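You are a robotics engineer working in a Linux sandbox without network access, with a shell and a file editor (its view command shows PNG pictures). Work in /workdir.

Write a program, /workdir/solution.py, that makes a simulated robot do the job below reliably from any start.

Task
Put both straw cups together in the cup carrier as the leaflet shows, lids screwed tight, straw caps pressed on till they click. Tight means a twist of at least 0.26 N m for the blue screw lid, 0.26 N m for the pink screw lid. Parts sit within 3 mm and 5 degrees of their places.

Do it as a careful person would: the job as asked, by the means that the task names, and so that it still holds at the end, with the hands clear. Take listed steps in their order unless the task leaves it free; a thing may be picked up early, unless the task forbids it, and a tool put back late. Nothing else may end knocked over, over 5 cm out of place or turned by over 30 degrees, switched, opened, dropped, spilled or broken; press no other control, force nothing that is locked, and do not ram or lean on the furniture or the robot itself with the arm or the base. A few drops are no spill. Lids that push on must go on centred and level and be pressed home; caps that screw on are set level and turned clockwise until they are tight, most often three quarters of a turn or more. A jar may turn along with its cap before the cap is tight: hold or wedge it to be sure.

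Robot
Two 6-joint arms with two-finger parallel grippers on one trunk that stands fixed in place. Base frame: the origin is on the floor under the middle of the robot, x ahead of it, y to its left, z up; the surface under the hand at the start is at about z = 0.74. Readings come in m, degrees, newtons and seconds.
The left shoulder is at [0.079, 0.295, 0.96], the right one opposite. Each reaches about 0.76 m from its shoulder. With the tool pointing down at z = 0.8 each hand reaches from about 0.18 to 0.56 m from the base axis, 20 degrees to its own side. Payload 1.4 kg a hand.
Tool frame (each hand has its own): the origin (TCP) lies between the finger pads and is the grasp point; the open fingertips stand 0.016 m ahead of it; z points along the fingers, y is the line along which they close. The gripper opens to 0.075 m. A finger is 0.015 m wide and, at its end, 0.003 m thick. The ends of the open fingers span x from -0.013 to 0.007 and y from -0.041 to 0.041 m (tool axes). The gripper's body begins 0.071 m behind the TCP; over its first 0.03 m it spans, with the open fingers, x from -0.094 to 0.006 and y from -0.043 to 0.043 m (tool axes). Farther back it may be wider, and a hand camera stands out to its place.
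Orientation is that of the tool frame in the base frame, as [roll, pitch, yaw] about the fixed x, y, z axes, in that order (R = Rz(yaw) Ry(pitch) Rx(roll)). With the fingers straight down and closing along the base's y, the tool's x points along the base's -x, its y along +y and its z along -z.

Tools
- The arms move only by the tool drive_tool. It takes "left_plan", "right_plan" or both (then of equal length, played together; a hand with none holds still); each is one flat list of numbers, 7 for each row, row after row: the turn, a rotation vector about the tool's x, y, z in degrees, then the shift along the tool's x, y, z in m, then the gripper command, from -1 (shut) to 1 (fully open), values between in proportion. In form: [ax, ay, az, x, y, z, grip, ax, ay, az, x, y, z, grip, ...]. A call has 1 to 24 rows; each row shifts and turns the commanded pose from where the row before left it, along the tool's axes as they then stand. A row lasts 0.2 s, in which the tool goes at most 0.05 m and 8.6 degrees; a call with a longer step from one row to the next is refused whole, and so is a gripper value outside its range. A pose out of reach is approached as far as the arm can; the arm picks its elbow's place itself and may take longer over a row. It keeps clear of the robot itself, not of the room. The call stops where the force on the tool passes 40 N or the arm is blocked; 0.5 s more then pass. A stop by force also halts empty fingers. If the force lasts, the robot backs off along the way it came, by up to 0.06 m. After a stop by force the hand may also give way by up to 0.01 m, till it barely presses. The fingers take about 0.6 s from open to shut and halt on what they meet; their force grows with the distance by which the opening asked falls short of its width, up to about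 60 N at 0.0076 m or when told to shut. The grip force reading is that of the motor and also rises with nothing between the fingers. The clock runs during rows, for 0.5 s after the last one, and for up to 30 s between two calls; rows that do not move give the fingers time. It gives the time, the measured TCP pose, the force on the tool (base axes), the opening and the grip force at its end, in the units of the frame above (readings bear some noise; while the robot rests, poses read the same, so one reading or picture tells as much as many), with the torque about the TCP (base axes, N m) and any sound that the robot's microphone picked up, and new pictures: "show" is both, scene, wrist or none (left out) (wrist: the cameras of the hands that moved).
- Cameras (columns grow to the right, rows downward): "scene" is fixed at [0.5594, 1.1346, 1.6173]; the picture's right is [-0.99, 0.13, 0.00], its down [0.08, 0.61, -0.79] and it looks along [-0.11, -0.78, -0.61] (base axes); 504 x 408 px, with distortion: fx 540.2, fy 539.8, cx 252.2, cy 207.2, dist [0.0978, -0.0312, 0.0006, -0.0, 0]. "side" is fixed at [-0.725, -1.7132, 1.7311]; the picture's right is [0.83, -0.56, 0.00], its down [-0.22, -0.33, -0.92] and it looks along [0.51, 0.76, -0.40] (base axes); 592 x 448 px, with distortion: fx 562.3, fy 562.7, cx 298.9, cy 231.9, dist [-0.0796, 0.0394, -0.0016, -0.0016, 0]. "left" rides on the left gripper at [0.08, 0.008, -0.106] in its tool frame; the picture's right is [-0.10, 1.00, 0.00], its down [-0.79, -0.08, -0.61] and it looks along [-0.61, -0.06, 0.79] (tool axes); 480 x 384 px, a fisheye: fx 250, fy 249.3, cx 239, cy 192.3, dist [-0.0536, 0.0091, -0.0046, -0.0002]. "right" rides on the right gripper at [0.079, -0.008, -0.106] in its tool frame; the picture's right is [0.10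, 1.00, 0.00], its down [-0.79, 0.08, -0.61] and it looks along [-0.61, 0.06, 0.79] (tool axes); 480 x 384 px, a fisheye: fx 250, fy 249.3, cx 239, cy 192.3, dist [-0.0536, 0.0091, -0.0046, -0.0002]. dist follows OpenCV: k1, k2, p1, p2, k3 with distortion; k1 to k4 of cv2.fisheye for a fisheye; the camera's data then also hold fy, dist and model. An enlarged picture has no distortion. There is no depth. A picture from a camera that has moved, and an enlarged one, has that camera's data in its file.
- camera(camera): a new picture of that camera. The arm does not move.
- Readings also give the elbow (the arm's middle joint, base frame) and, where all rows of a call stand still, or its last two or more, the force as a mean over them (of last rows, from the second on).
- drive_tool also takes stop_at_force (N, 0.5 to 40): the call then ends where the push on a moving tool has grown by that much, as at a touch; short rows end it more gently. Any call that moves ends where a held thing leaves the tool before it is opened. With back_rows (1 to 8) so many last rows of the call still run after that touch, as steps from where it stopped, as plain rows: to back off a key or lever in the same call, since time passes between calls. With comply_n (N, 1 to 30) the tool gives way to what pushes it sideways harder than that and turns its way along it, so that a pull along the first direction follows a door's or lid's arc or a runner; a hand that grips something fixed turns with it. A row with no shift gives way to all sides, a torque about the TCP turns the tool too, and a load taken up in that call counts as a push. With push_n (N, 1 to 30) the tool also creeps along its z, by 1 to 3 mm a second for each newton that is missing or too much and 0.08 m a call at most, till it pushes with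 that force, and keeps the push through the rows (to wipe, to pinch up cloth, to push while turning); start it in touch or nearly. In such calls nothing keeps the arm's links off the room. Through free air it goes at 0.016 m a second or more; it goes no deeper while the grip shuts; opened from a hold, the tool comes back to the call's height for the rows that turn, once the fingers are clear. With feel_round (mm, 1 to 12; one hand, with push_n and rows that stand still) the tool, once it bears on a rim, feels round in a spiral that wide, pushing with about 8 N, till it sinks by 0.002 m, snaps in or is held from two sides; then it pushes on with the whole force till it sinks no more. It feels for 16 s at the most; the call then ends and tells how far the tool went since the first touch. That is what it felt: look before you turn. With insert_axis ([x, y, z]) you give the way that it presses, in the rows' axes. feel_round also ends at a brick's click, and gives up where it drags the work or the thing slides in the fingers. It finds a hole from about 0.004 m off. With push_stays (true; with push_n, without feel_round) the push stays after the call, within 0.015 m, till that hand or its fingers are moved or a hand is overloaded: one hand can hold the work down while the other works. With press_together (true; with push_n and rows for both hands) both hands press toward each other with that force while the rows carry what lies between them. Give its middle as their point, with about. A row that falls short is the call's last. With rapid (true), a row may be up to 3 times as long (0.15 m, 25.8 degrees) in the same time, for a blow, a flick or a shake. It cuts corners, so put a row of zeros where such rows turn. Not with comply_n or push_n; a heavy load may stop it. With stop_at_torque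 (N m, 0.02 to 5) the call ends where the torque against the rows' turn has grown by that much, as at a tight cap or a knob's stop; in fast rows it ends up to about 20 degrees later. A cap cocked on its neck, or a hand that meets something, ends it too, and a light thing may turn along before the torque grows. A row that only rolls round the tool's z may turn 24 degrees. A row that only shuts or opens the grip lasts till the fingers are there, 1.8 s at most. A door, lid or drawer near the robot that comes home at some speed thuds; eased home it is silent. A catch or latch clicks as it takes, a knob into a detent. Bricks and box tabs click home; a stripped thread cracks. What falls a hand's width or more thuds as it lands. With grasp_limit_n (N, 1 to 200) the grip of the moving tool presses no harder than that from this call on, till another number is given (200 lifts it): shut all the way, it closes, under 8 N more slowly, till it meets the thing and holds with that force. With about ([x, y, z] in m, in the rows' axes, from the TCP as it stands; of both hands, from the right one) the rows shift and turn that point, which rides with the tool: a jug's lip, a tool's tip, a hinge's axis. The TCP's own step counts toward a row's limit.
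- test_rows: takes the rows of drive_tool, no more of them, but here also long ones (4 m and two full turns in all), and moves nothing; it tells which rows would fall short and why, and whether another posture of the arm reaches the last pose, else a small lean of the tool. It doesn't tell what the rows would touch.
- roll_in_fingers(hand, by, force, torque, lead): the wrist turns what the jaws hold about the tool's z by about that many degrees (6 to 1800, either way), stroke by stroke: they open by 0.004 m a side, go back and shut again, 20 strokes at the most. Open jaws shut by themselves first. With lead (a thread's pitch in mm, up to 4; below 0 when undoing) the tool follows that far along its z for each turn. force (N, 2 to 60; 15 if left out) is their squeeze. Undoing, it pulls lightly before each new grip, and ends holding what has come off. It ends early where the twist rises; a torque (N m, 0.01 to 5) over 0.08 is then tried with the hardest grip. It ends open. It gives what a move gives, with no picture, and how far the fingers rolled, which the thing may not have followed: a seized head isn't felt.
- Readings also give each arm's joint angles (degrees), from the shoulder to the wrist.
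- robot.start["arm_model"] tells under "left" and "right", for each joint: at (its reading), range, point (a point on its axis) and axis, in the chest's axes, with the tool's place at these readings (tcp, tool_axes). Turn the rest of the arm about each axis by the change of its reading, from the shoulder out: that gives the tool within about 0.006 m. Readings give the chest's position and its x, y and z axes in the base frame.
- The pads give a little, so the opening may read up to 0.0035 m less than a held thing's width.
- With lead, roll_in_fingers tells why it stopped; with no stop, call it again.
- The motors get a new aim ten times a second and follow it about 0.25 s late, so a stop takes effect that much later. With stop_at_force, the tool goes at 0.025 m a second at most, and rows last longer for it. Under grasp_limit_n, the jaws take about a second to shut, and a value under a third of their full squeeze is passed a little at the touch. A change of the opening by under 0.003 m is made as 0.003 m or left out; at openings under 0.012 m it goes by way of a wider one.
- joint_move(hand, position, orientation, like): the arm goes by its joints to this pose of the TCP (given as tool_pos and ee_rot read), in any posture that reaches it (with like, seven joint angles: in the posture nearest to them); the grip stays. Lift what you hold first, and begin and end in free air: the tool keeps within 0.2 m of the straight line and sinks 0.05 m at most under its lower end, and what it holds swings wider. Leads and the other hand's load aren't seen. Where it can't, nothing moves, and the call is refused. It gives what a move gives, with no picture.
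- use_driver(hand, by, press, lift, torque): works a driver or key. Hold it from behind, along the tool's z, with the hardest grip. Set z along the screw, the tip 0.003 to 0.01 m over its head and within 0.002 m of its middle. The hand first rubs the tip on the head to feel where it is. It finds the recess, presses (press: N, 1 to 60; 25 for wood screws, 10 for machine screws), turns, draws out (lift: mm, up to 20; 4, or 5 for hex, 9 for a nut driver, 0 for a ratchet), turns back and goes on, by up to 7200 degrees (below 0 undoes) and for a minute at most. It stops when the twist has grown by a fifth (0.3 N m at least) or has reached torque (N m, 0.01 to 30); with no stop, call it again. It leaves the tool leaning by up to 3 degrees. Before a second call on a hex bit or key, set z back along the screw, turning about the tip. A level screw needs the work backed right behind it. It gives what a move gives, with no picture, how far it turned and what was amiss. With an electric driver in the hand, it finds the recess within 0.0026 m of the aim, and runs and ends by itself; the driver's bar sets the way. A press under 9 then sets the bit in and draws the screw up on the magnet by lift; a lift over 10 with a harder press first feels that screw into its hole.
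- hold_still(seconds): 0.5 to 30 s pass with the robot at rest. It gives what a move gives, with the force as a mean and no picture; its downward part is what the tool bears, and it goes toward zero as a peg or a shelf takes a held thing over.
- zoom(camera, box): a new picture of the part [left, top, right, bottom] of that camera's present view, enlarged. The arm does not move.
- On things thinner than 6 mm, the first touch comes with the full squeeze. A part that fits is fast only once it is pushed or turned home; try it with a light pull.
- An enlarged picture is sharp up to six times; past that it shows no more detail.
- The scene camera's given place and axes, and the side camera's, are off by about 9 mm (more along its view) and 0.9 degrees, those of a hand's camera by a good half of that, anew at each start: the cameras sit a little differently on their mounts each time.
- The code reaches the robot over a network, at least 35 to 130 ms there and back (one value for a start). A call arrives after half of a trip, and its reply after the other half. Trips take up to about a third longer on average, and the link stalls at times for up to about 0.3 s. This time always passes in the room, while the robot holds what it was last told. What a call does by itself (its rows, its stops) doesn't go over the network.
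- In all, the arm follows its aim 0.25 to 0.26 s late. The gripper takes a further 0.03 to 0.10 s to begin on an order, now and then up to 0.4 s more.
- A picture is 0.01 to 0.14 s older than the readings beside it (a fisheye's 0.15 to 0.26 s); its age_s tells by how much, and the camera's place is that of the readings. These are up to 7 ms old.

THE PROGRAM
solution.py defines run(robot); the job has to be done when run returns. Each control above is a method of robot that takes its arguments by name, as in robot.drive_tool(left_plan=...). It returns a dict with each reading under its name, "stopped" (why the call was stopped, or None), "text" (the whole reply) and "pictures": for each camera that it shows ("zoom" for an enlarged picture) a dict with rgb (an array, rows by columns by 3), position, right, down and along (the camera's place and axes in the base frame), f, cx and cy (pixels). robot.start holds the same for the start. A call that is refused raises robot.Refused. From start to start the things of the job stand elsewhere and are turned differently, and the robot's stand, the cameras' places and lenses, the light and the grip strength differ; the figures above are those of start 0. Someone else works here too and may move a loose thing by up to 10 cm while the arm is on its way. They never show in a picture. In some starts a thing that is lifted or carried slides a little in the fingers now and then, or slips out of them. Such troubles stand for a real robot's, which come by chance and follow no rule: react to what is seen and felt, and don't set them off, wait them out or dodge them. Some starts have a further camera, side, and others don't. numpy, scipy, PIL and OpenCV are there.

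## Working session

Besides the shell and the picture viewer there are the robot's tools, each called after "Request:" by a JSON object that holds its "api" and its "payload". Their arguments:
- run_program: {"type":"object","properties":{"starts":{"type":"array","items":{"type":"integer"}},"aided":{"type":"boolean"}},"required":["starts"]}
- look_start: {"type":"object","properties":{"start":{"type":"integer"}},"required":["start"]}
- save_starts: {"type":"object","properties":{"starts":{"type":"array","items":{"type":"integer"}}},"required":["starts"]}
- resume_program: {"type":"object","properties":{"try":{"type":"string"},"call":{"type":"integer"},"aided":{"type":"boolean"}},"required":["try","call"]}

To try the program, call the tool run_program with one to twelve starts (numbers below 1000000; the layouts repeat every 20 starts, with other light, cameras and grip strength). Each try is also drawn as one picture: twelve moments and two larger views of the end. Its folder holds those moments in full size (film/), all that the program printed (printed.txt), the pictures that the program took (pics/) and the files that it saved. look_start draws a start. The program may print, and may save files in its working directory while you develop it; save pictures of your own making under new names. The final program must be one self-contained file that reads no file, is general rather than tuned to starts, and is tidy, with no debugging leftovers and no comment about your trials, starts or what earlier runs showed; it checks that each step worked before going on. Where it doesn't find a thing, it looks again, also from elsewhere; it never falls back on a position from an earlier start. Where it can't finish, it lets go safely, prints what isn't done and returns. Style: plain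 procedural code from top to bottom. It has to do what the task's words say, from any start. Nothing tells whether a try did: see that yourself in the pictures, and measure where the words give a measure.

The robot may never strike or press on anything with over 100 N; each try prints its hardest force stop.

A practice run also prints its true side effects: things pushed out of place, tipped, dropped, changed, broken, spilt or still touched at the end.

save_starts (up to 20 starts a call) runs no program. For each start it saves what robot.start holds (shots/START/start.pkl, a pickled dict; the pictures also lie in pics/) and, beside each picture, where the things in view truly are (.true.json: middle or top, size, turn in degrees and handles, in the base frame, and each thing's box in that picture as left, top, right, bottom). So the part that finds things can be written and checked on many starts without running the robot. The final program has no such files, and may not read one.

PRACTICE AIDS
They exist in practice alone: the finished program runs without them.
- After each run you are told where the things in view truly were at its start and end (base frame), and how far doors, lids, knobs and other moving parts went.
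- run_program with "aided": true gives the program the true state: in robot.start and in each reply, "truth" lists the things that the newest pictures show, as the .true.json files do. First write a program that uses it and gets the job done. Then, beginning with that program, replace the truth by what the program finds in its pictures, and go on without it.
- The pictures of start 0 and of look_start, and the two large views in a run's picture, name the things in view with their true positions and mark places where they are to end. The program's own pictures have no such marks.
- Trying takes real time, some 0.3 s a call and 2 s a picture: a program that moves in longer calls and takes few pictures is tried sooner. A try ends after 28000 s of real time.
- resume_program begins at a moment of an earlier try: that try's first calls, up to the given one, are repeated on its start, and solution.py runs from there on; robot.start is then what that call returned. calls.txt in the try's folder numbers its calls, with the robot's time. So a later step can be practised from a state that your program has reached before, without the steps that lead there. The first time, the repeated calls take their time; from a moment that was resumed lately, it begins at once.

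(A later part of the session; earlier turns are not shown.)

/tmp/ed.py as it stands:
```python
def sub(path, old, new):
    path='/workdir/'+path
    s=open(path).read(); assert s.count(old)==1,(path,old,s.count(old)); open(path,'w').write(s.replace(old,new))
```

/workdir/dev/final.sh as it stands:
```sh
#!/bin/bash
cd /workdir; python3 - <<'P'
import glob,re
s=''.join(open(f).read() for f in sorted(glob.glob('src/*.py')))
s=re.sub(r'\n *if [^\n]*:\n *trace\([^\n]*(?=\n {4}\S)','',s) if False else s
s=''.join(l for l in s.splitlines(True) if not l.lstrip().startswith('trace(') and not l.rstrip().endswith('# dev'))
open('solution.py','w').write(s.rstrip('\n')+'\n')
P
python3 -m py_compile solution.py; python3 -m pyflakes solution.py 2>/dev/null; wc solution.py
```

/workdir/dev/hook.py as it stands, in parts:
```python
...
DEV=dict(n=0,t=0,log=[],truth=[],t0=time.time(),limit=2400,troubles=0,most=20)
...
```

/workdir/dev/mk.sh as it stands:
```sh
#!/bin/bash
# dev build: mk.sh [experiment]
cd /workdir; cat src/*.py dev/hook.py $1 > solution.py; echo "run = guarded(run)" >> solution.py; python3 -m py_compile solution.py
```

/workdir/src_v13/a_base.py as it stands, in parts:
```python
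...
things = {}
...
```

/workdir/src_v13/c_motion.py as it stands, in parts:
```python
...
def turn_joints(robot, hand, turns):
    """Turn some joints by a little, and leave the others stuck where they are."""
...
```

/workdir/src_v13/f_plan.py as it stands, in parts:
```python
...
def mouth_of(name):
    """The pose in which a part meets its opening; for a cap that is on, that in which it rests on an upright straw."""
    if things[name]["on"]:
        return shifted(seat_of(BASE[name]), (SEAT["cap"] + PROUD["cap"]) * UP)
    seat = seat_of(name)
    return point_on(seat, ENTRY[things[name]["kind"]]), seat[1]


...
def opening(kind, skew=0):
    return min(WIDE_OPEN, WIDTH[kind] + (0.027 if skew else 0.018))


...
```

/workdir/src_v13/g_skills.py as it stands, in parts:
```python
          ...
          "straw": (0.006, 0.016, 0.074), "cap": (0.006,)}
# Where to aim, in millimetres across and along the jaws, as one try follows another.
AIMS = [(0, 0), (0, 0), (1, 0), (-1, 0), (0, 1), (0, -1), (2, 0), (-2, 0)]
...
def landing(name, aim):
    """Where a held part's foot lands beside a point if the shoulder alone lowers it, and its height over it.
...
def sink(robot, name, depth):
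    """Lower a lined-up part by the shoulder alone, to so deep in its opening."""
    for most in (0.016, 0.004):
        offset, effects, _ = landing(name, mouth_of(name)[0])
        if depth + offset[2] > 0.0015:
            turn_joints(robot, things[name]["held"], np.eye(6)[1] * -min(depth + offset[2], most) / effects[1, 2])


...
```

```bash
cd /workdir; cp final_v13.py solution.py; cut -c1-230 runs/047_start106/trace.txt | head -130
```

```text
[15 12s] camera left 1.0 [ 1.03  0.1  -1.75]
[15 12s] camera right 1.0 [-2.1   0.96  2.17]
[15 12s]    cand leaflet None [ 0.69 -0.11  0.74] [-0.87 -0.03  0.5 ] 0.85 [182 218 187 218]
[15 12s]    cand leaflet None [ 0.69 -0.11  0.74] [-0.87 -0.03  0.5 ] 0.85 [182 218 187 218]
[15 12s]    cand blue bumper None [0.5  0.14 0.74] [ 0. -0.  1.] 0.83 [147 147 147 146]
[15 12s]    cand blue lid None [0.41 0.15 0.74] [ 0. -0.  1.] 0.82 [107 107 104 105]
[15 12s]    cand pink cup None [ 0.58 -0.26  0.74] [-0.  0.  1.] 0.82 [159 156  85 149]
[15 12s]    cand pink cup None [ 0.58 -0.26  0.74] [-0.  0.  1.] 0.82 [156 159  85 149]
[15 12s]    cand pink lid None [ 0.64 -0.42  0.74] [-0.  0.  1.] 0.81 [103 106 106 106]
[15 12s]    cand pink bumper None [ 0.44 -0.31  0.74] [-0. -0.  1.] 0.81 [147 146 147  84]
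[15 12s]    cand pink bumper None [ 0.44 -0.31  0.74] [-0. -0.  1.] 0.81 [147 147 146  84]
[15 12s]    cand pink bumper None [ 0.44 -0.31  0.74] [-0. -0.  1.] 0.8 [147 146 147  84]
[15 12s]    cand pink cup None [ 0.58 -0.26  0.74] [-0.  0.  1.] 0.8 [156 159 155 149]
[15 12s]    cand pink cup None [ 0.58 -0.26  0.74] [-0.  0.  1.] 0.79 [156 159 155 149]
[15 12s]    cand blue cup None [ 0.62 -0.01  0.74] [0. 0. 1.] 0.78 [143 130 147 132]
[15 12s]    cand blue cup None [ 0.62 -0.01  0.74] [0. 0. 1.] 0.77 [143 132 130 147]
[15 12s]    cand blue cup None [ 0.62 -0.01  0.74] [0. 0. 1.] 0.77 [143 132 147 130]
[15 12s]    cand blue cup None [ 0.62 -0.01  0.74] [0. 0. 1.] 0.76 [143 132 150 147]
[15 12s]    cand blue cup None [ 0.62 -0.01  0.74] [0. 0. 1.] 0.75 [143 132 150 147]
[15 12s]    cand blue cup None [ 0.62 -0.01  0.74] [0. 0. 1.] 0.75 [143 132 150 147]
[15 12s]    cand blue cup None [ 0.62 -0.01  0.74] [0. 0. 1.] 0.74 [131 143 147 150]
[15 12s]    cand blue cup None [ 0.62 -0.01  0.74] [0. 0. 1.] 0.74 [131 143 147 150]
[15 12s]    cand stand None [ 0.54 -0.12  0.74] [-0. -0.  1.] 0.74 [106 106 106 106]
[15 12s]    cand stand None [ 0.54 -0.12  0.74] [-0. -0.  1.] 0.73 [106 106 106 106]
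[15 12s]    cand stand None [ 0.54 -0.12  0.74] [-0. -0.  1.] 0.73 [106 106 106 106]
[15 12s]    cand stand None [ 0.54 -0.12  0.74] [-0. -0.  1.] 0.72 [106 106 106 106]
[15 12s]    cand stand None [ 0.54 -0.12  0.74] [-0. -0.  1.] 0.72 [106 106 106 106]
[15 12s]    cand blue bumper None [0.41 0.15 0.74] [-0. -0.  1.] 0.71 [147 147 145 147]
[15 12s]    cand blue lid None [0.5  0.14 0.74] [0. 0. 1.] 0.54 [107 103 103 104]
[15 12s]    cand blue lid None [0.5  0.14 0.74] [0. 0. 1.] 0.52 [103 107 103 104]
[15 12s]    cand pink bumper None [ 0.65 -0.42  0.74] [ 0. -0.  1.] 0.51 [146 146 146 146]
[15 12s]    cand pink lid None [ 0.44 -0.31  0.74] [-0.  0.  1.] 0.48 [102  97 103  73]
[15 12s]    cand pink lid None [ 0.44 -0.31  0.74] [-0.  0.  1.] 0.48 [102  97 103  73]
[15 12s]    cand pink lid None [ 0.44 -0.31  0.74] [-0.  0.  1.] 0.48 [102  97 103  73]
[15 12s]    cand blue cup None [ 0.63 -0.01  0.74] [0. 0. 1.] 0.43 [134  93 136  81]
[15 12s]    cand blue lid None [ 0.78 -0.16  0.74] [0. 0. 1.] 0.38 [106 107  88 105]
[15 12s]    cand pink bumper None [ 0.65 -0.23  0.74] [0. 0. 1.] 0.37 [147 146 145 146]
[15 12s]    cand blue lid None [ 0.62 -0.01  0.74] [-0. -0.  1.] 0.36 [104 104 106 104]
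[15 12s]    cand pink lid None [ 0.59 -0.26  0.74] [-0. -0.  1.] 0.36 [103 104 105  83]
[15 12s]    cand blue lid None [ 0.62 -0.01  0.74] [ 0. -0.  1.] 0.36 [104 104 106 104]
[15 12s]    cand pink lid None [ 0.59 -0.26  0.74] [-0. -0.  1.] 0.36 [103 104  83 105]
[15 12s]    cand blue bumper None [ 0.75 -0.17  0.74] [0. 0. 1.] 0.35 [146 145 147 146]
[15 12s]    cand blue lid None [ 0.62 -0.01  0.74] [-0. -0.  1.] 0.34 [104 104 106 104]
[15 12s]    cand blue lid None [ 0.76 -0.17  0.74] [0. 0. 1.] 0.32 [106 107 106 106]
[15 12s]    cand blue lid None [ 0.76 -0.17  0.74] [0. 0. 1.] 0.32 [106 107 106 106]
[15 12s]    cand stand None [0.33 0.54 0.74] [ 0. -0.  1.] 0.32 [106 106  41  29]
[15 12s]    cand stand None [0.37 0.54 0.74] [ 0. -0.  1.] 0.31 [106 106  61  36]
[15 12s]    cand pink lid None [ 0.64 -0.25  0.74] [-0. -0.  1.] 0.3 [104 105 105  52]
[15 12s]    cand pink bumper None [ 0.6  -0.25  0.74] [ 0. -0.  1.] 0.29 [147 147 144 146]
[15 12s]    cand stand None [0.66 0.55 0.74] [-0.  0.  1.] 0.29 [106 106 106 106]
[15 12s]    cand blue basket None [ 0.48 -0.23  0.74] [ 0. -0.  1.] 0.85 [131 131 132  92]
[15 12s]    cand blue basket None [ 0.48 -0.23  0.74] [ 0. -0.  1.] 0.85 [131 131 132  92]
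[15 12s]    cand pink basket None [ 0.48 -0.23  0.74] [ 0. -0.  1.] 0.85 [131 131 132  92]
[15 12s]    cand pink basket None [ 0.48 -0.23  0.74] [ 0. -0.  1.] 0.85 [131 131 132  92]
[15 12s]    cand blue basket None [ 0.48 -0.23  0.74] [ 0. -0.  1.] 0.84 [131 131 132  93]
[15 12s]    cand pink basket None [ 0.48 -0.23  0.74] [ 0. -0.  1.] 0.84 [131 131 132  93]
[15 12s]    cand blue straw stand [ 0.54 -0.09  0.74] [ 0. -0.  1.] 0.83 [77 18 79 79]
[15 12s]    cand blue basket None [ 0.48 -0.23  0.74] [ 0. -0.  1.] 0.8 [131 131 132 127]
[15 12s]    cand pink basket None [ 0.48 -0.23  0.74] [ 0. -0.  1.] 0.8 [131 131 132 127]
[15 12s]    cand pink straw stand [ 0.54 -0.15  0.74] [-0.01 -0.    1.  ] 0.75 [77 79 79 79]
[15 12s]    cand blue cap None [0.6  0.08 0.75] [-1.   0.1  0. ] 0.75 [33 33 37 34]
[15 12s]    cand blue cap None [0.6  0.08 0.75] [-1.    0.09  0.  ] 0.75 [33 33 37 34]
[15 12s]    cand blue cap None [0.6  0.08 0.75] [-1.    0.09  0.  ] 0.74 [33 33 37 34]
[15 12s]    cand blue cap None [0.58 0.08 0.75] [ 0.99 -0.1  -0.  ] 0.74 [33 34 32 36]
[15 12s]    cand blue cap None [0.58 0.08 0.75] [ 0.99 -0.1  -0.  ] 0.73 [34 34 32 36]
[15 12s]    cand blue cap None [0.58 0.08 0.75] [ 0.99 -0.1  -0.  ] 0.73 [34 34 32 36]
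[15 12s]    cand blue cap None [0.58 0.08 0.75] [ 1.  -0.1 -0. ] 0.73 [33 34 32 36]
[15 12s]    cand blue basket None [0.31 0.03 0.74] [ 0. -0.  1.] 0.66 [126 134  90 105]
[15 12s]    cand pink basket None [0.31 0.03 0.74] [ 0. -0.  1.] 0.66 [126 134  90 105]
[15 12s]    cand blue basket None [0.31 0.03 0.74] [ 0. -0.  1.] 0.66 [126 134  90 105]
[15 12s]    cand blue basket None [0.31 0.03 0.74] [ 0. -0.  1.] 0.66 [126 134  90 105]
[15 12s]    cand pink basket None [0.31 0.03 0.74] [ 0. -0.  1.] 0.66 [126 134  90 105]
[15 12s]    cand pink basket None [0.31 0.03 0.74] [ 0. -0.  1.] 0.66 [126 134  90 105]
[15 12s]    cand blue basket None [0.31 0.03 0.74] [0. 0. 1.] 0.62 [125 133  97 105]
[15 12s]    cand pink basket None [0.31 0.03 0.74] [0. 0. 1.] 0.62 [125 133  97 105]
[15 12s]    cand pink cap None [ 0.51 -0.5   0.75] [-0.23  0.97  0.  ] 0.62 [39 35 23 39]
[15 12s]    cand pink cap None [ 0.51 -0.5   0.75] [-0.23  0.97  0.  ] 0.61 [40 35 23 39]
[15 12s]    cand pink cap None [ 0.51 -0.5   0.75] [-0.24  0.97  0.  ] 0.6 [40 35 22 39]
[15 12s]    cand pink cap None [ 0.5  -0.48  0.75] [ 0.21 -0.98 -0.  ] 0.55 [31 10 37 42]
[15 12s]    cand blue cap None [0.58 0.08 0.75] [ 0.82 -0.58 -0.  ] 0.52 [33 37 37 35]
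[15 12s]    cand blue cap None [0.59 0.08 0.75] [-0.09 -1.   -0.  ] 0.48 [29 31 32 37]
[15 12s]    cand blue basket None [ 0.75 -0.13  0.74] [0. 0. 1.] 0.47 [9 9 9 9]
[15 12s]    cand pink basket None [ 0.75 -0.13  0.74] [0. 0. 1.] 0.47 [9 9 9 9]
[15 12s]    cand pink cap None [ 0.5  -0.49  0.75] [0.99 0.15 0.  ] 0.45 [30 22 31 29]
[15 12s]    cand pink cap None [ 0.52 -0.48  0.75] [-0.75 -0.66  0.  ] 0.42 [40 34 19 31]
[15 12s]    cand blue basket None [ 0.77 -0.3   0.74] [-0. -0.  1.] 0.36 [56 19  6 15]
[15 12s]    cand pink basket None [ 0.77 -0.3   0.74] [-0. -0.  1.] 0.36 [56 19  6 15]
[15 12s]    cand blue basket None [ 0.68 -0.18  0.74] [-0. -0.  1.] 0.33 [57 65 63 56]
[15 12s]    cand pink basket None [ 0.68 -0.18  0.74] [-0. -0.  1.] 0.33 [57 65 63 56]
[15 12s]    cand blue basket None [ 0.68 -0.18  0.74] [-0. -0.  1.] 0.33 [65 57 61 56]
[15 12s]    cand pink basket None [ 0.68 -0.18  0.74] [-0. -0.  1.] 0.33 [65 57 61 56]
[15 12s]    cand blue basket None [ 0.68 -0.18  0.74] [-0. -0.  1.] 0.33 [65 57 63 56]
[15 12s]    cand pink basket None [ 0.68 -0.18  0.74] [-0. -0.  1.] 0.33 [65 57 63 56]
[15 12s]    cand blue basket None [ 0.7  -0.18  0.74] [-0.  0.  1.] 0.32 [49 55 52 47]
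[15 12s]    cand pink basket None [ 0.7  -0.18  0.74] [-0.  0.  1.] 0.32 [49 55 52 47]
[15 12s]    cand blue basket None [ 0.6  -0.06  0.74] [-0. -0.  1.] 0.3 [113 131 101  96]
[15 12s]    cand pink basket None [ 0.6  -0.06  0.74] [-0. -0.  1.] 0.3 [113 131 101  96]
[15 12s]    cand pink cap None [0.53 0.58 0.75] [-1.    0.01  0.  ] 0.2 [40 38  0 11]
[15 12s] STATE surveyed
[15 12s] plan blue bumper 0.0 Grip(hand='left', height=0.025, tilt=15, skew=0, short=0) -15 None
[19 47s]   look l innov [ 0.1 -0.1 -0.  -1.4 -1.7  0.2] stand:99/0.9 bbumper:294/0.7 blid:58/1.0 bcap:56/1.0 pcup:76/0.8 pbasket:20/0.7 plid:22/1.0 bstraw:82/0.9 pstraw:50/0.8 
[21 49s]   look l innov [-0.1 -0.2  0.1  0.7  0.6  0.3] stand:88/0.9 bbumper:144/0.7 blid:81/1.0 bcap:36/1.0 pcup:40/0.9 plid:19/1.0 bstraw:55/0.8 
[28 56s]    in hand blue bumper 0.69 [218] 0 -25
[28 56s]   look l innov [ 0.1  0.   0.3  0.1  2.4 -2. ] stand:99/1.0 bbumper:217/0.7 blid:65/1.0 bcap:33/0.8 pcup:63/0.8 pbasket:13/0.8 plid:22/1.0 bstraw:82/0.9 pstraw:33/0.7 
[31 60s]    in hand blue bumper 0.82 [165] -0.005 0
[31 60s]   look l innov [ 0.3 -0.1 -0.3  1.9  2.6 -1.5] carrier:359/0.9 stand:70/1.0 bbumper:166/0.8 bcup:30/0.8 pbumper:129/0.9 pbasket:25/0.6 bstraw:83/0.9 
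[31 60s] align blue bumper [-1.12  6.33 19.75] 1.0 in hand [-0.68  0.18  4.15]
        truth cup carrier [0.32, -0.143] z0.74 yaw -121 t0 | blue bumper [0.354, -0.102] z0.774 yaw 72 t1
[33 62s]    nudge [ 0.89 -0.88  9.9 ] [ 0.    0.    0.29  0.   -0.05  0.  ]
[34 63s]    nudge [ 1.01 -0.81  7.25] [0.   0.   0.29 0.   0.   0.31]
[37 64s]   look l innov [ 0.1  0.1 -0.3 -0.3 -0.3 -0.6] carrier:355/0.9 stand:65/1.0 bbumper:214/0.8 bcup:27/0.9 pbumper:76/0.9 pbasket:20/0.8 bstraw:83/0.9 
[37 64s] align blue bumper [-0.77 -0.73  3.73] 0.5 in hand [-0.68  0.18  4.15]
        truth cup carrier [0.32, -0.143] z0.74 yaw -121 t0 | blue bumper [0.35, -0.104] z0.758 yaw 73 t0
[37 64s]    nudge [-0.77 -0.73  3.73] [0.  0.  0.  0.  0.3 0. ]
[40 65s]   look l innov [-0.1  0.1 -0.   0.3  0.2  0.1] carrier:353/0.9 stand:64/1.0 bbumper:219/0.7 bcup:28/0.9 pbumper:72/1.0 pbasket:20/0.9 bstraw:83/0.9 
[40 65s] align blue bumper [ 0.16 -0.12  3.55] 0.1 in hand [-0.68  0.18  4.15]
        truth cup carrier [0.32, -0.143] z0.74 yaw -121 t0 | blue bumper [0.351, -0.103] z0.758 yaw 73 t0
[44 68s]   look l innov [-0.   0.   0.1  0.3 -0.2  0.3] carrier:310/0.9 stand:60/0.9 bbumper:161/0.8 bcup:28/0.9 pbumper:41/1.0 pbasket:14/0.9 bstraw:69/0.9 
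[44 68s] entering blue bumper [-1.51  2.72 -5.71] [-1.3  1.   0.6]
        truth cup carrier [0.32, -0.143] z0.74 yaw -121 t0 | blue bumper [0.349, -0.1] z0.75 yaw 73 t0
[45 69s] down blue bumper [0.5  0.72 0.73] [ 1.5 -1.8  0.5]
[49 72s]   look l innov [-0.   0.1 -0.1 -0.8 -0.2 -1.4] carrier:361/0.9 stand:58/0.9 bcup:35/0.8 pbumper:146/0.9 pbasket:61/0.4 bbumper:226/0.7 bstraw:83/0.9 
[49 72s] STATE blue bumper False
        truth blue bumper [0.35, -0.101] z0.745 yaw 72 t0
[49 72s] settled? blue bumper [ 0.85 -1.06 -1.47] 1.2 1.2
[49 72s] STATE blue bumper True
        truth blue bumper [0.35, -0.101] z0.745 yaw 72 t0
[49 72s] plan pink bumper 0.2 Grip(hand='right', height=0.025, tilt=-10, skew=0, short=0) -45 None
[53 82s]   look r innov [-0.3 -0.6 -0.2 -3.5 -1.1 -1. ] stand:35/0.9 pbumper:294/0.7 pcup:96/0.8 pbasket:147/0.9 pstraw:10/1.0 
[55 84s]   look r innov [0.  0.  0.  1.1 1.1 0.6] stand:13/0.8 pbumper:147/0.8 pcup:99/0.8 pbasket:143/0.9 
```

```bash
cd /workdir; tail -n +129 runs/047_start106/trace.txt | cut -c1-200 | head -150
```

```text
[53 82s]   look r innov [-0.3 -0.6 -0.2 -3.5 -1.1 -1. ] stand:35/0.9 pbumper:294/0.7 pcup:96/0.8 pbasket:147/0.9 pstraw:10/1.0 
[55 84s]   look r innov [0.  0.  0.  1.1 1.1 0.6] stand:13/0.8 pbumper:147/0.8 pcup:99/0.8 pbasket:143/0.9 
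[61 89s]    in hand pink bumper 0.81 [236] 0 0
[61 89s]   look r innov [ 0.1 -0.1  0.1  0.1  0.3 -1.2] stand:29/0.9 pbumper:237/0.8 pcup:129/0.8 pbasket:147/0.9 
[64 94s]    in hand pink bumper 0.76 [225] 0 0
[64 94s]   look r innov [ 0.2 -0.3 -0.4  0.2  0.4 -1.2] carrier:225/0.8 pbumper:225/0.7 pcup:26/0.8 pbasket:119/0.9 bbumper:29/1.0 
[64 94s] align pink bumper [-11.75  -6.44  15.81] 1.1 in hand [0.69 0.26 7.65]
        truth cup carrier [0.32, -0.143] z0.74 yaw -121 t0 | pink bumper [0.294, -0.189] z0.772 yaw 122 t2
[66 96s]    nudge [ 2.15 -0.05  4.06] [0.23 0.   0.33 0.   0.   0.  ]
[69 97s]   look r innov [-0.  -0.4 -0.1  0.7  0.2 -0.2] carrier:235/0.7 stand:10/1.0 bbasket:14/1.0 pbumper:238/0.8 pcup:14/0.9 pbasket:144/0.8 bbumper:20/0.6 
[69 97s] align pink bumper [1.4  0.32 3.26] 0.2 in hand [0.7  0.26 7.65]
        truth cup carrier [0.32, -0.143] z0.74 yaw -121 t0 | pink bumper [0.299, -0.188] z0.759 yaw 122 t3
[69 97s]    nudge [1.4  0.32 3.26] [ 0.    0.    0.22  0.    0.   -0.47]
[70 98s]    nudge [1.25 0.4  2.4 ] [ 0.    0.    0.21  0.    0.   -0.31]
[71 99s]    nudge [1.25 0.29 2.41] [ 0.    0.    0.2   0.    0.   -0.41]
[74 100s]   look r innov [ 0.1  0.1  0.1 -0.8 -0.  -0.3] carrier:234/0.8 bbasket:21/0.9 pbumper:239/0.8 pcup:14/0.9 pbasket:131/0.8 bbumper:18/0.9 
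[74 100s] align pink bumper [0.52 0.2  2.17] 0.5 in hand [0.7  0.26 7.65]
        truth cup carrier [0.32, -0.143] z0.74 yaw -121 t0 | pink bumper [0.297, -0.188] z0.758 yaw 122 t3
[77 102s]   look r innov [ 0.  -0.1  0.   0.1  0.  -0.6] carrier:150/0.8 bbasket:14/0.9 pbumper:191/0.4 pbasket:102/0.8 
[77 102s] entering pink bumper [-6.35 -3.71 -7.25] [-2.1 -1.   1.7]
        truth cup carrier [0.32, -0.143] z0.74 yaw -121 t0 | pink bumper [0.29, -0.192] z0.743 yaw 125 t15
[80 104s]    in hand pink bumper 0.83 [230] 0 0
[80 104s]   look r innov [ 0.1 -0.  -0.  -0.1  0.2 -0.3] carrier:174/0.8 bbasket:11/1.0 pbumper:230/0.8 pcup:21/1.0 pbasket:119/0.9 bbumper:23/1.0 
[80 104s] align pink bumper [-17.91 -10.96  16.79] 12.3 in hand [-0.75  0.16  7.47]
        truth cup carrier [0.32, -0.143] z0.74 yaw -121 t0 | pink bumper [0.291, -0.191] z0.767 yaw 125 t15
[82 107s]    nudge [-2.23 -1.78  3.5 ] [ 0.    0.    0.   -0.53  0.   -0.54]
[83 108s]    nudge [-1.38 -1.15  1.24] [ 0.    0.   -0.31  0.    0.   -0.38]
[84 109s]    nudge [1.53 0.46 1.34] [ 0.    0.    0.    0.27  0.   -0.34]
[87 110s]   look r innov [ 0.1 -0.2  0.2 -1.2  1.3 -0.1] carrier:247/0.9 pbumper:227/0.9 pcup:25/0.8 pbasket:94/0.8 bbumper:33/0.9 
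[87 110s] align pink bumper [-1.15  0.04  1.84] 0.7 in hand [-0.75  0.16  7.47]
        truth cup carrier [0.32, -0.143] z0.74 yaw -121 t0 | pink bumper [0.295, -0.188] z0.758 yaw 125 t3
[87 110s]    nudge [-1.15  0.04  1.84] [ 0.    0.   -0.18  0.   -0.17  0.  ]
[88 111s]    nudge [ 0.74 -0.3   2.54] [ 0.    0.    0.    0.07  0.   -0.66]
[89 112s]    nudge [ 0.66 -0.09  2.51] [ 0.    0.    0.    0.08  0.   -0.42]
[92 114s]   look r innov [ 0.  -0.1 -0.1 -0.5 -0.2 -0.1] carrier:247/0.8 bbasket:24/0.4 pbumper:228/0.9 pcup:33/0.7 pbasket:88/0.8 bbumper:34/1.0 
[92 114s] align pink bumper [0.13 0.26 2.41] 0.6 in hand [-0.74  0.16  7.47]
        truth cup carrier [0.32, -0.143] z0.74 yaw -121 t0 | pink bumper [0.297, -0.188] z0.759 yaw 124 t3
[96 116s]   look r innov [ 0.  -0.1 -0.1  0.1  0.6 -0.3] carrier:199/0.7 bbasket:13/0.8 pbumper:172/0.7 pcup:22/0.9 pbasket:81/0.9 bbumper:19/0.9 
[96 116s] entering pink bumper [-3.47 -2.02 -5.47] [-1.9  0.2  0.7]
        truth cup carrier [0.32, -0.143] z0.74 yaw -121 t0 | pink bumper [0.291, -0.191] z0.748 yaw 125 t9
[97 118s] down pink bumper [0.43 2.36 3.17] [ 3.3  2.6 -0.7]
[98 119s] down pink bumper [1.62 1.64 2.94] [-2.1 -0.5  2.3]
[102 122s]   look r innov [-0.2 -0.2 -0.2 -0.3 -0.4 -1.1] carrier:344/0.7 pcup:80/0.8 pbasket:62/1.0 bbumper:110/0.8 pbumper:232/0.7 
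[102 122s] STATE pink bumper False
        truth pink bumper [0.293, -0.19] z0.743 yaw 131 t13
[102 122s] settled? pink bumper [0.48 2.71 2.16] 11.0 11.0
[102 122s] plan pink bumper 0.1 Grip(hand='right', height=0.025, tilt=5, skew=0, short=0) 30 None
[105 126s]   look r innov [ 0.3 -0.3 -0.1  0.3 -1.   0.1] carrier:258/0.9 bbasket:102/0.8 pcup:72/0.9 plid:100/0.7 bbumper:63/0.9 pbumper:234/0.8 
[107 128s]   look r innov [ 0.2  0.1 -0.  -0.1  0.2  0. ] carrier:127/0.9 bbasket:104/0.6 pcup:48/0.8 plid:42/0.9 bbumper:22/0.8 pbumper:117/1.0 
[112 133s]    in hand pink bumper 0.84 [234] 0 0
[112 133s]   look r innov [-0.3 -0.   0.  -0.1  0.2 -0.2] carrier:288/0.9 bbasket:135/0.7 blid:17/1.0 pbumper:234/0.8 pcup:107/0.9 pbasket:45/0.8 plid:90/0.7 bbumper:42/1.0 
[115 135s]    in hand pink bumper 0.82 [196] 0 0
[115 135s]   look r innov [-0.2  0.2 -0.  -0.2 -0.3  0.8] carrier:272/0.9 pbumper:197/0.8 pcup:70/0.7 pbasket:96/0.9 bbumper:73/0.9 
[115 135s] align pink bumper [-11.12  -5.85  15.66] 0.0 in hand [0.6  0.3  8.71]
        truth cup carrier [0.32, -0.143] z0.74 yaw -121 t0 | pink bumper [0.294, -0.19] z0.773 yaw 146 t2
[117 138s]    nudge [-0.05 -0.77  3.85] [ 0.    0.    0.   -0.07  0.19  0.  ]
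[118 139s]    nudge [0.48 0.7  2.74] [0.   0.   0.15 0.   0.   0.41]
[119 140s]    nudge [0.26 0.8  1.05] [0.   0.   0.   0.14 0.   0.6 ]
[122 140s]   look r innov [-0.1 -0.  -0.2  0.2 -0.6 -0.1] carrier:271/0.8 pbumper:231/0.8 pcup:37/0.8 pbasket:95/0.9 bbumper:73/0.9 
[122 140s] align pink bumper [-2.07 -2.07  1.28] 1.2 in hand [0.61 0.3  8.71]
        truth cup carrier [0.32, -0.143] z0.74 yaw -121 t0 | pink bumper [0.294, -0.191] z0.758 yaw 147 t3
[122 140s]    nudge [-2.07 -2.07  1.28] [ 0.    0.   -0.49  0.    0.25  0.  ]
[123 142s]    nudge [1.12 0.41 3.14] [ 0.    0.    0.    0.22  0.   -0.16]
[124 143s]    nudge [0.44 0.45 3.88] [0.   0.   0.   0.12 0.   0.2 ]
[127 144s]   look r innov [ 0.1  0.1 -0.1  0.1 -0.8  0.2] carrier:292/0.9 pbumper:224/0.8 pcup:40/0.8 pbasket:101/0.8 bbumper:72/0.9 
[127 144s] align pink bumper [0.5  0.15 3.9 ] 0.6 in hand [0.61 0.3  8.71]
        truth cup carrier [0.32, -0.143] z0.74 yaw -121 t0 | pink bumper [0.298, -0.188] z0.761 yaw 146 t3
[131 147s]   look r innov [ 0.4 -0.2 -0.1  0.3 -0.4 -0.3] carrier:220/0.9 pbumper:175/0.5 pcup:25/0.9 pbasket:100/0.8 bbumper:34/1.0 
[131 147s] entering pink bumper [-4.54 -3.32 -6.82] [ 0.1 -0.6  0.2]
        truth cup carrier [0.32, -0.143] z0.74 yaw -121 t0 | pink bumper [0.292, -0.191] z0.744 yaw 148 t13
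[134 148s]    in hand pink bumper 0.75 [202] 0 0
[134 148s]   look r innov [-0.   0.1  0.1  0.5 -0.   0.2] carrier:275/0.8 pbumper:200/0.8 pcup:56/0.8 pbasket:109/0.9 bbumper:77/0.9 
[134 148s] align pink bumper [-16.65  -9.24  17.4 ] 10.7 in hand [0.19 0.25 8.76]
        truth cup carrier [0.32, -0.143] z0.74 yaw -121 t0 | pink bumper [0.293, -0.19] z0.769 yaw 149 t12
[136 151s]    nudge [-1.54  0.02  2.09] [-0.15  0.    0.   -0.29  0.    0.  ]
[137 152s]    nudge [-1.72  0.2   1.55] [-0.2   0.   -0.27  0.    0.    0.  ]
[138 153s]    nudge [1.56 1.1  1.89] [0.   0.   0.   0.41 0.   0.31]
[141 154s]   look r innov [-0.2 -0.2  0.2  0.3  0.1 -0.1] carrier:300/0.9 stand:19/0.7 pbumper:231/0.7 pcup:65/0.9 pbasket:83/0.9 bbumper:70/0.9 
[141 154s] align pink bumper [ 0.98 -0.9   1.97] 0.7 in hand [0.19 0.25 8.76]
        truth cup carrier [0.32, -0.143] z0.74 yaw -121 t0 | pink bumper [0.297, -0.19] z0.759 yaw 148 t2
[141 154s]    nudge [ 0.98 -0.9   1.97] [0.   0.   0.   0.11 0.35 0.  ]
[142 156s]    nudge [ 0.76 -0.58  1.97] [0.   0.   0.   0.09 0.24 0.  ]
[143 157s]    nudge [ 0.4  -0.55  1.52] [ 0.    0.   -0.01  0.    0.   -0.66]
[146 158s]   look r innov [-0.  -0.  -0.1  0.4 -0.6 -0.1] carrier:291/0.9 stand:11/0.5 pbumper:231/0.8 pcup:66/0.9 pbasket:80/0.8 bbumper:71/0.9 
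[146 158s] align pink bumper [-1.12  0.54  1.99] 1.0 in hand [0.18 0.25 8.76]
        truth cup carrier [0.32, -0.143] z0.74 yaw -121 t0 | pink bumper [0.295, -0.189] z0.759 yaw 147 t3
[146 158s]    nudge [-1.12  0.54  1.99] [-0.21  0.   -0.14  0.    0.    0.  ]
[147 159s]    nudge [-1.07  0.1   1.87] [-0.12  0.   -0.17  0.    0.    0.  ]
[148 160s]    nudge [-0.96 -0.    1.87] [-0.09  0.   -0.16  0.    0.    0.  ]
[151 161s]   look r innov [-0.1  0.1  0.2 -0.3  0.2  0.2] carrier:298/0.8 stand:11/0.5 pbumper:231/0.8 pcup:66/0.9 pbasket:80/0.9 bbumper:71/0.9 
[151 161s] align pink bumper [-1.21  0.28  1.93] 1.1 in hand [0.18 0.25 8.76]
        truth cup carrier [0.32, -0.143] z0.74 yaw -121 t0 | pink bumper [0.295, -0.189] z0.759 yaw 147 t3
[151 161s]    nudge [-1.21  0.28  1.93] [-0.16  0.   -0.18  0.    0.    0.  ]
[152 162s]    nudge [-0.97  0.05  2.03] [ 0.    0.   -0.13  0.    0.    0.45]
[153 163s]    nudge [0.96 0.07 2.93] [0.   0.   0.   0.19 0.1  0.  ]
[156 164s]   look r innov [ 0.  -0.   0.1 -0.3  0.2  0.2] carrier:300/0.9 stand:23/0.7 pbumper:231/0.8 pcup:65/0.9 pbasket:81/0.9 bbumper:68/0.9 
[156 164s] align pink bumper [0.97 0.04 3.04] 0.8 in hand [0.18 0.25 8.76]
        truth cup carrier [0.32, -0.143] z0.74 yaw -121 t0 | pink bumper [0.298, -0.189] z0.76 yaw 148 t2
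[160 167s]   look r innov [ 0.   0.   0.   0.  -0.1  0.1] carrier:287/0.9 pbumper:188/0.8 pcup:57/0.9 pbasket:82/0.9 bbumper:71/0.9 
[160 167s] entering pink bumper [-2.05 -2.29 -5.08] [-2.4  0.4  1.4]
        truth cup carrier [0.32, -0.143] z0.74 yaw -121 t0 | pink bumper [0.294, -0.191] z0.749 yaw 149 t8
[161 169s] down pink bumper [4.19 0.84 2.99] [ 2.3  1.5 -1.8]
[165 172s]   look r innov [ 0.   0.  -0.2 -0.3 -0.1  0.5] carrier:368/0.9 stand:51/1.0 bcup:17/0.9 bbasket:12/0.4 bcap:34/1.0 pcup:88/0.9 pbasket:78/0.9 bbumper:108/0.9 pbumper:226/0.8 
[165 172s] STATE pink bumper False
        truth pink bumper [0.296, -0.189] z0.745 yaw 149 t0
[165 172s] settled? pink bumper [ 0.85 -0.17 -1.28] 1.0 1.0
[165 172s] STATE pink bumper True
        truth pink bumper [0.296, -0.189] z0.745 yaw 149 t0
[165 172s] plan blue cup 2.1 Grip(hand='left', height=0.066, tilt=45, skew=0, short=0) -30 None
[169 182s]   look l innov [-0.1 -0.   0.4  1.6  1.7  0.3] stand:70/0.9 bcup:429/0.6 pcup:70/0.9 plid:15/0.9 pcap:20/0.8 bstraw:81/0.9 pstraw:66/0.7 
[171 184s]   look l innov [ 0.4  0.8  0.1 -0.8  1.9 -2.3] stand:97/0.8 bcup:173/0.7 bcap:34/1.0 pcup:57/0.8 plid:17/0.8 pcap:24/1.0 bstraw:81/0.9 pstraw:64/0.8 
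[172 186s] real 373
```

```bash
cd /workdir; python3 - <<'P'
exec(open('/tmp/ed.py').read())
sub('src/g_skills.py','''    """Lower a lined-up part by the shoulder alone, to so deep in its opening."""
    for most in (0.016, 0.004):
        offset, effects, _ = landing(name, mouth_of(name)[0])
        if depth + offset[2] > 0.0015:
            turn_joints(robot, things[name]["held"], np.eye(6)[1] * -min(depth + offset[2], most) / effects[1, 2])
''','''    """Lower a lined-up part by the shoulder alone, to so deep in its opening or till it has swung as far aside as it may."""
    for most in (0.016, 0.004):
        offset, effects, arc = landing(name, mouth_of(name)[0])
        drop = offset[2] + min(depth, SWING_ASIDE / np.hypot(*arc[:2]))
        if drop > 0.0015:
            turn_joints(robot, things[name]["held"], np.eye(6)[1] * -min(drop, most) / effects[1, 2])
''')
sub('src/g_skills.py','''# Where to aim, in mill''','''SWING_ASIDE = 0.003
# Where to aim, in mill''')
P
diff -r src src_v13
cat > dev/e24.py <<'E'
DEV['limit']=290; DEV['most']=3
_ps=persist
def persist(robot,name,step):
    if 'basket' in name: raise RuntimeError('dev limit: cups done')
    return _ps(robot,name,step)
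E
dev/mk.sh dev/e24.py
```

```text
diff -r src/g_skills.py src_v13/g_skills.py
11d10
< SWING_ASIDE = 0.003
234c233
<     """Lower a lined-up part by the shoulder alone, to so deep in its opening or till it has swung as far aside as it may."""
---
>     """Lower a lined-up part by the shoulder alone, to so deep in its opening."""
236,239c235,237
<         offset, effects, arc = landing(name, mouth_of(name)[0])
<         drop = offset[2] + min(depth, SWING_ASIDE / np.hypot(*arc[:2]))
<         if drop > 0.0015:
<             turn_joints(robot, things[name]["held"], np.eye(6)[1] * -min(drop, most) / effects[1, 2])
---
>         offset, effects, _ = landing(name, mouth_of(name)[0])
>         if depth + offset[2] > 0.0015:
>             turn_joints(robot, things[name]["held"], np.eye(6)[1] * -min(depth + offset[2], most) / effects[1, 2])
```

Request:
{"api": "run_program", "payload": {"starts": [106,146], "aided": true}}

```text
start 106: the program crashed; ended at 174 s after 141 calls; force stops 0; side effects: none; picture: runs/048_start106/film.png
truly, at the start (base frame, m): cup carrier middle [0.32, -0.143, 0.748], turned -121.0 degrees; blue bumper middle [0.503, 0.133, 0.756], turned 116.0 degrees; blue cup middle [0.614, -0.022, 0.787], turned -85.0 degrees; fruit basket middle [0.304, 0.034, 0.779], turned -144.0 degrees; blue straw middle [0.532, -0.097, 0.81], turned 0.0 degrees; pink bumper middle [0.428, -0.318, 0.756], turned 32.0 degrees; pink cup middle [0.568, -0.269, 0.787], turned 7.0 degrees; fruit basket middle [0.467, -0.232, 0.779], turned -71.0 degrees; pink straw middle [0.532, -0.157, 0.81], turned 0.0 degrees; blue screw lid middle [0.41, 0.145, 0.755], turned 66.0 degrees; blue straw cap middle [0.59, 0.068, 0.749], turned -8.0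 degrees; pink screw lid middle [0.613, -0.427, 0.755], turned 53.0 degrees; pink straw cap middle [0.487, -0.493, 0.749], turned -83.0 degrees; straw stand middle [0.532, -0.127, 0.76], turned -90.0 degrees
truly, at the end (base frame, m): cup carrier middle [0.32, -0.143, 0.748], turned -121.0 degrees; blue bumper middle [0.349, -0.1, 0.761], turned 74.0 degrees; blue cup middle [0.349, -0.1, 0.796], turned -100.0 degrees; fruit basket middle [0.304, 0.034, 0.779], turned -144.0 degrees; blue straw middle [0.532, -0.097, 0.81], turned 0.0 degrees; pink bumper middle [0.294, -0.189, 0.761], turned 121.0 degrees; pink cup middle [0.294, -0.19, 0.796], turned 66.0 degrees; fruit basket middle [0.467, -0.232, 0.779], turned -71.0 degrees; pink straw middle [0.532, -0.157, 0.81], turned 0.0 degrees; blue screw lid middle [0.41, 0.145, 0.755], turned 66.0 degrees; blue straw cap middle [0.59, 0.068, 0.749], turned -8.0 degrees; pink screw lid middle [0.613, -0.427, 0.755], turned 53.0 degrees; pink straw cap middle [0.487, -0.493, 0.749], turned -83.0 degrees; straw stand middle [0.532, -0.127, 0.76], turned -90.0 degrees
Traceback (most recent call last):
  File "solution.py", line 2474, in run
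    try: f(robot)
         ~^^^^^^^
  File "solution.py", line 2409, in run
    if BASE[name] in ["carrier", *done] and persist(robot, name, advance):
                                            ~~~~~~~^^^^^^^^^^^^^^^^^^^^^^
  File "solution.py", line 2496, in persist
    if 'basket' in name: raise RuntimeError('dev limit: cups done')
                         ^^^^^^^^^^^^^^^^^^^^^^^^^^^^^^^^^^^^^^^^^^
RuntimeError: dev limit: cups done

start 146: the program crashed; ended at 172 s after 136 calls; force stops 0; side effects: none; picture: runs/048_start146/film.png
truly, at the start (base frame, m): cup carrier middle [0.32, -0.143, 0.748], turned -121.0 degrees; blue bumper middle [0.503, 0.133, 0.756], turned 116.0 degrees; blue cup middle [0.614, -0.022, 0.787], turned -85.0 degrees; fruit basket middle [0.304, 0.034, 0.779], turned -144.0 degrees; blue straw middle [0.532, -0.097, 0.81], turned 0.0 degrees; pink bumper middle [0.428, -0.318, 0.756], turned 32.0 degrees; pink cup middle [0.568, -0.269, 0.787], turned 7.0 degrees; fruit basket middle [0.467, -0.232, 0.779], turned -71.0 degrees; pink straw middle [0.532, -0.157, 0.81], turned 0.0 degrees; blue screw lid middle [0.41, 0.145, 0.755], turned 66.0 degrees; blue straw cap middle [0.59, 0.068, 0.749], turned -8.0 degrees; pink screw lid middle [0.613, -0.427, 0.755], turned 53.0 degrees; pink straw cap middle [0.487, -0.493, 0.749], turned -83.0 degrees; straw stand middle [0.532, -0.127, 0.76], turned -90.0 degrees
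truly, at the end (base frame, m): cup carrier middle [0.321, -0.142, 0.748], turned -121.0 degrees; blue bumper middle [0.35, -0.097, 0.761], turned 74.0 degrees; blue cup middle [0.35, -0.097, 0.796], turned -101.0 degrees; fruit basket middle [0.304, 0.034, 0.779], turned -144.0 degrees; blue straw middle [0.532, -0.097, 0.81], turned 0.0 degrees; pink bumper middle [0.297, -0.189, 0.761], turned 121.0 degrees; pink cup middle [0.297, -0.19, 0.796], turned 68.0 degrees; fruit basket middle [0.467, -0.232, 0.779], turned -71.0 degrees; pink straw middle [0.532, -0.157, 0.81], turned 0.0 degrees; blue screw lid middle [0.41, 0.145, 0.755], turned 66.0 degrees; blue straw cap middle [0.59, 0.068, 0.749], turned -8.0 degrees; pink screw lid middle [0.613, -0.427, 0.755], turned 53.0 degrees; pink straw cap middle [0.487, -0.493, 0.749], turned -83.0 degrees; straw stand middle [0.532, -0.127, 0.76], turned -90.0 degrees
Traceback (most recent call last):
  File "solution.py", line 2474, in run
    try: f(robot)
         ~^^^^^^^
  File "solution.py", line 2409, in run
    if BASE[name] in ["carrier", *done] and persist(robot, name, advance):
                                            ~~~~~~~^^^^^^^^^^^^^^^^^^^^^^
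  File "solution.py", line 2496, in persist
    if 'basket' in name: raise RuntimeError('dev limit: cups done')
                         ^^^^^^^^^^^^^^^^^^^^^^^^^^^^^^^^^^^^^^^^^^
RuntimeError: dev limit: cups done
```

```bash
cd /workdir; cp final_v13.py solution.py; for r in runs/048_start*; do echo == $r; grep -A1 "entering" $r/trace.txt | grep -v "^--" | cut -c1-210 | sed 's/truth cup carrier//'; grep "down \|STATE\|plan \|^[a-z]" $r/trace.txt | cut -c1-120; done
```

```text
== runs/048_start106
[41 66s] entering blue bumper [-1.21  0.48 -1.65] [ 0.6 -0.3  0.9]
         [0.32, -0.143] z0.74 yaw -121 t0 | blue bumper [0.348, -0.099] z0.755 yaw 71 t1
[71 99s] entering pink bumper [-2.2  -0.43 -3.45] [-0.5 -0.8  1. ]
         [0.32, -0.143] z0.74 yaw -121 t0 | pink bumper [0.293, -0.189] z0.752 yaw 122 t4
[101 133s] entering blue cup [ 0.74 -1.22 -4.35] [-1.6  3.3  0.5]
         [0.32, -0.143] z0.74 yaw -121 t0 | blue bumper [0.349, -0.101] z0.745 yaw 73 t1 | blue cup [0.348, -0.1] z0.774 yaw -101 t1
[104 135s] entering blue cup [  0.77  -1.69 -12.67] [0.7 0.  3.2]
         [0.32, -0.143] z0.74 yaw -121 t0 | blue bumper [0.349, -0.1] z0.745 yaw 74 t0 | blue cup [0.349, -0.1] z0.766 yaw -100 t0
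[133 167s] entering pink cup [-0.82 -0.36 -3.15] [-1.9  0.1  2.2]
         [0.32, -0.143] z0.74 yaw -121 t0 | pink bumper [0.294, -0.189] z0.745 yaw 121 t1 | pink cup [0.294, -0.19] z0.773 yaw 67 t2
[136 169s] entering pink cup [  0.42   0.68 -15.82] [-0.1  0.9  1.1]
         [0.32, -0.143] z0.74 yaw -121 t0 | pink bumper [0.294, -0.189] z0.745 yaw 121 t0 | pink cup [0.294, -0.189] z0.761 yaw 67 t1
[15 12s] STATE surveyed
[15 12s] plan blue bumper 0.0 Grip(hand='left', height=0.025, tilt=15, skew=0, short=0) -15 None
[42 68s] down blue bumper [ 1.48 -2.57  3.11] [-0.2 -0.3  2.3]
[43 69s] down blue bumper [ 1.54 -2.57  2.78] [-4.3  5.6  0.3]
[47 72s] STATE blue bumper False
[47 72s] STATE blue bumper True
[47 72s] plan pink bumper 0.2 Grip(hand='right', height=0.025, tilt=-10, skew=0, short=0) -45 None
[72 101s] down pink bumper [-1.78 -0.53 -0.56] [-0.3  1.1  1.8]
[76 104s] STATE pink bumper False
[76 104s] STATE pink bumper True
[76 104s] plan blue cup 2.1 Grip(hand='left', height=0.066, tilt=45, skew=0, short=0) -30 None
[105 136s] down blue cup [ 1.28 -2.05  2.68] [-0.1  0.3  1.7]
[109 139s] STATE blue cup False
[109 139s] STATE blue cup True
[109 139s] plan pink cup 0.4 Grip(hand='right', height=0.066, tilt=20, skew=0, short=0) 0 None
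[137 171s] down pink cup [0.78 0.78 0.33] [1.1 1.  1.4]
[141 174s] STATE pink cup False
[141 174s] STATE pink cup True
== runs/048_start146
[35 61s] entering blue bumper [-1.89  3.27 -8.99] [-1.3  1.7  1.9]
         [0.32, -0.142] z0.74 yaw -121 t0 | blue bumper [0.348, -0.098] z0.745 yaw 71 t1
[63 94s] entering pink bumper [-1.47 -0.3  -4.28] [-1.3 -0.6  1.2]
         [0.321, -0.142] z0.74 yaw -121 t0 | pink bumper [0.295, -0.188] z0.752 yaw 122 t3
[90 124s] entering blue cup [ 0.47 -0.51 -4.33] [-1.4  2.3  1. ]
         [0.321, -0.142] z0.74 yaw -121 t0 | blue bumper [0.35, -0.098] z0.744 yaw 73 t2 | blue cup [0.351, -0.098] z0.772 yaw -101 t3
[93 126s] entering blue cup [  0.33  -0.32 -16.56] [ 2.4 -2.3  0.5]
         [0.321, -0.142] z0.74 yaw -121 t0 | blue bumper [0.35, -0.097] z0.745 yaw 74 t0 | blue cup [0.351, -0.097] z0.76 yaw -100 t2
[128 165s] entering pink cup [-0.55  0.39 -3.26] [-1.5 -0.9  0.3]
         [0.321, -0.142] z0.74 yaw -121 t0 | pink bumper [0.296, -0.188] z0.745 yaw 121 t0 | pink cup [0.297, -0.189] z0.772 yaw 65 t3
[131 167s] entering pink cup [  0.55   0.84 -13.03] [ 2.4  1.1 -1. ]
         [0.321, -0.142] z0.74 yaw -121 t0 | pink bumper [0.297, -0.189] z0.745 yaw 121 t0 | pink cup [0.297, -0.189] z0.764 yaw 67 t1
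[15 13s] STATE surveyed
[15 13s] plan blue bumper 0.0 Grip(hand='left', height=0.025, tilt=15, skew=0, short=0) -15 None
[36 63s] down blue bumper [-0.67  0.96 -0.27] [-0.4  1.2  2.3]
[40 66s] STATE blue bumper False
[40 66s] STATE blue bumper True
[40 66s] plan pink bumper 0.2 Grip(hand='right', height=0.025, tilt=-10, skew=0, short=0) -45 None
[64 95s] down pink bumper [-0.51 -0.13 -1.08] [0.4 0.8 1.9]
[68 98s] STATE pink bumper False
[68 98s] STATE pink bumper True
[68 98s] plan blue cup 2.2 Grip(hand='left', height=0.066, tilt=45, skew=0, short=0) -30 None
[94 128s] down blue cup [ 0.6  -0.43 -0.39] [-1.7  0.8  2.7]
[98 131s] STATE blue cup False
[98 131s] STATE blue cup True
[98 131s] plan pink cup 0.4 Grip(hand='right', height=0.066, tilt=20, skew=0, short=0) 0 None
[132 169s] down pink cup [ 0.79 -0.03  0.08] [0.5 0.7 2.8]
[136 172s] STATE pink cup False
[136 172s] STATE pink cup True
```

```bash
cd /workdir; dev/final.sh; grep -n "trace\|DEV\|pickle\|open(" solution.py; diff solution.py final_v13.py; cp solution.py final_v14.py; cp -r src src_v14
```

```text
  2394  14786 114625 solution.py
1854d1853
< SWING_ASIDE = 0.003
2075c2074
<     """Lower a lined-up part by the shoulder alone, to so deep in its opening or till it has swung as far aside as it may."""
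---
>     """Lower a lined-up part by the shoulder alone, to so deep in its opening."""
2077,2080c2076,2078
<         offset, effects, arc = landing(name, mouth_of(name)[0])
<         drop = offset[2] + min(depth, SWING_ASIDE / np.hypot(*arc[:2]))
<         if drop > 0.0015:
<             turn_joints(robot, things[name]["held"], np.eye(6)[1] * -min(drop, most) / effects[1, 2])
---
>         offset, effects, _ = landing(name, mouth_of(name)[0])
>         if depth + offset[2] > 0.0015:
>             turn_joints(robot, things[name]["held"], np.eye(6)[1] * -min(depth + offset[2], most) / effects[1, 2])
```

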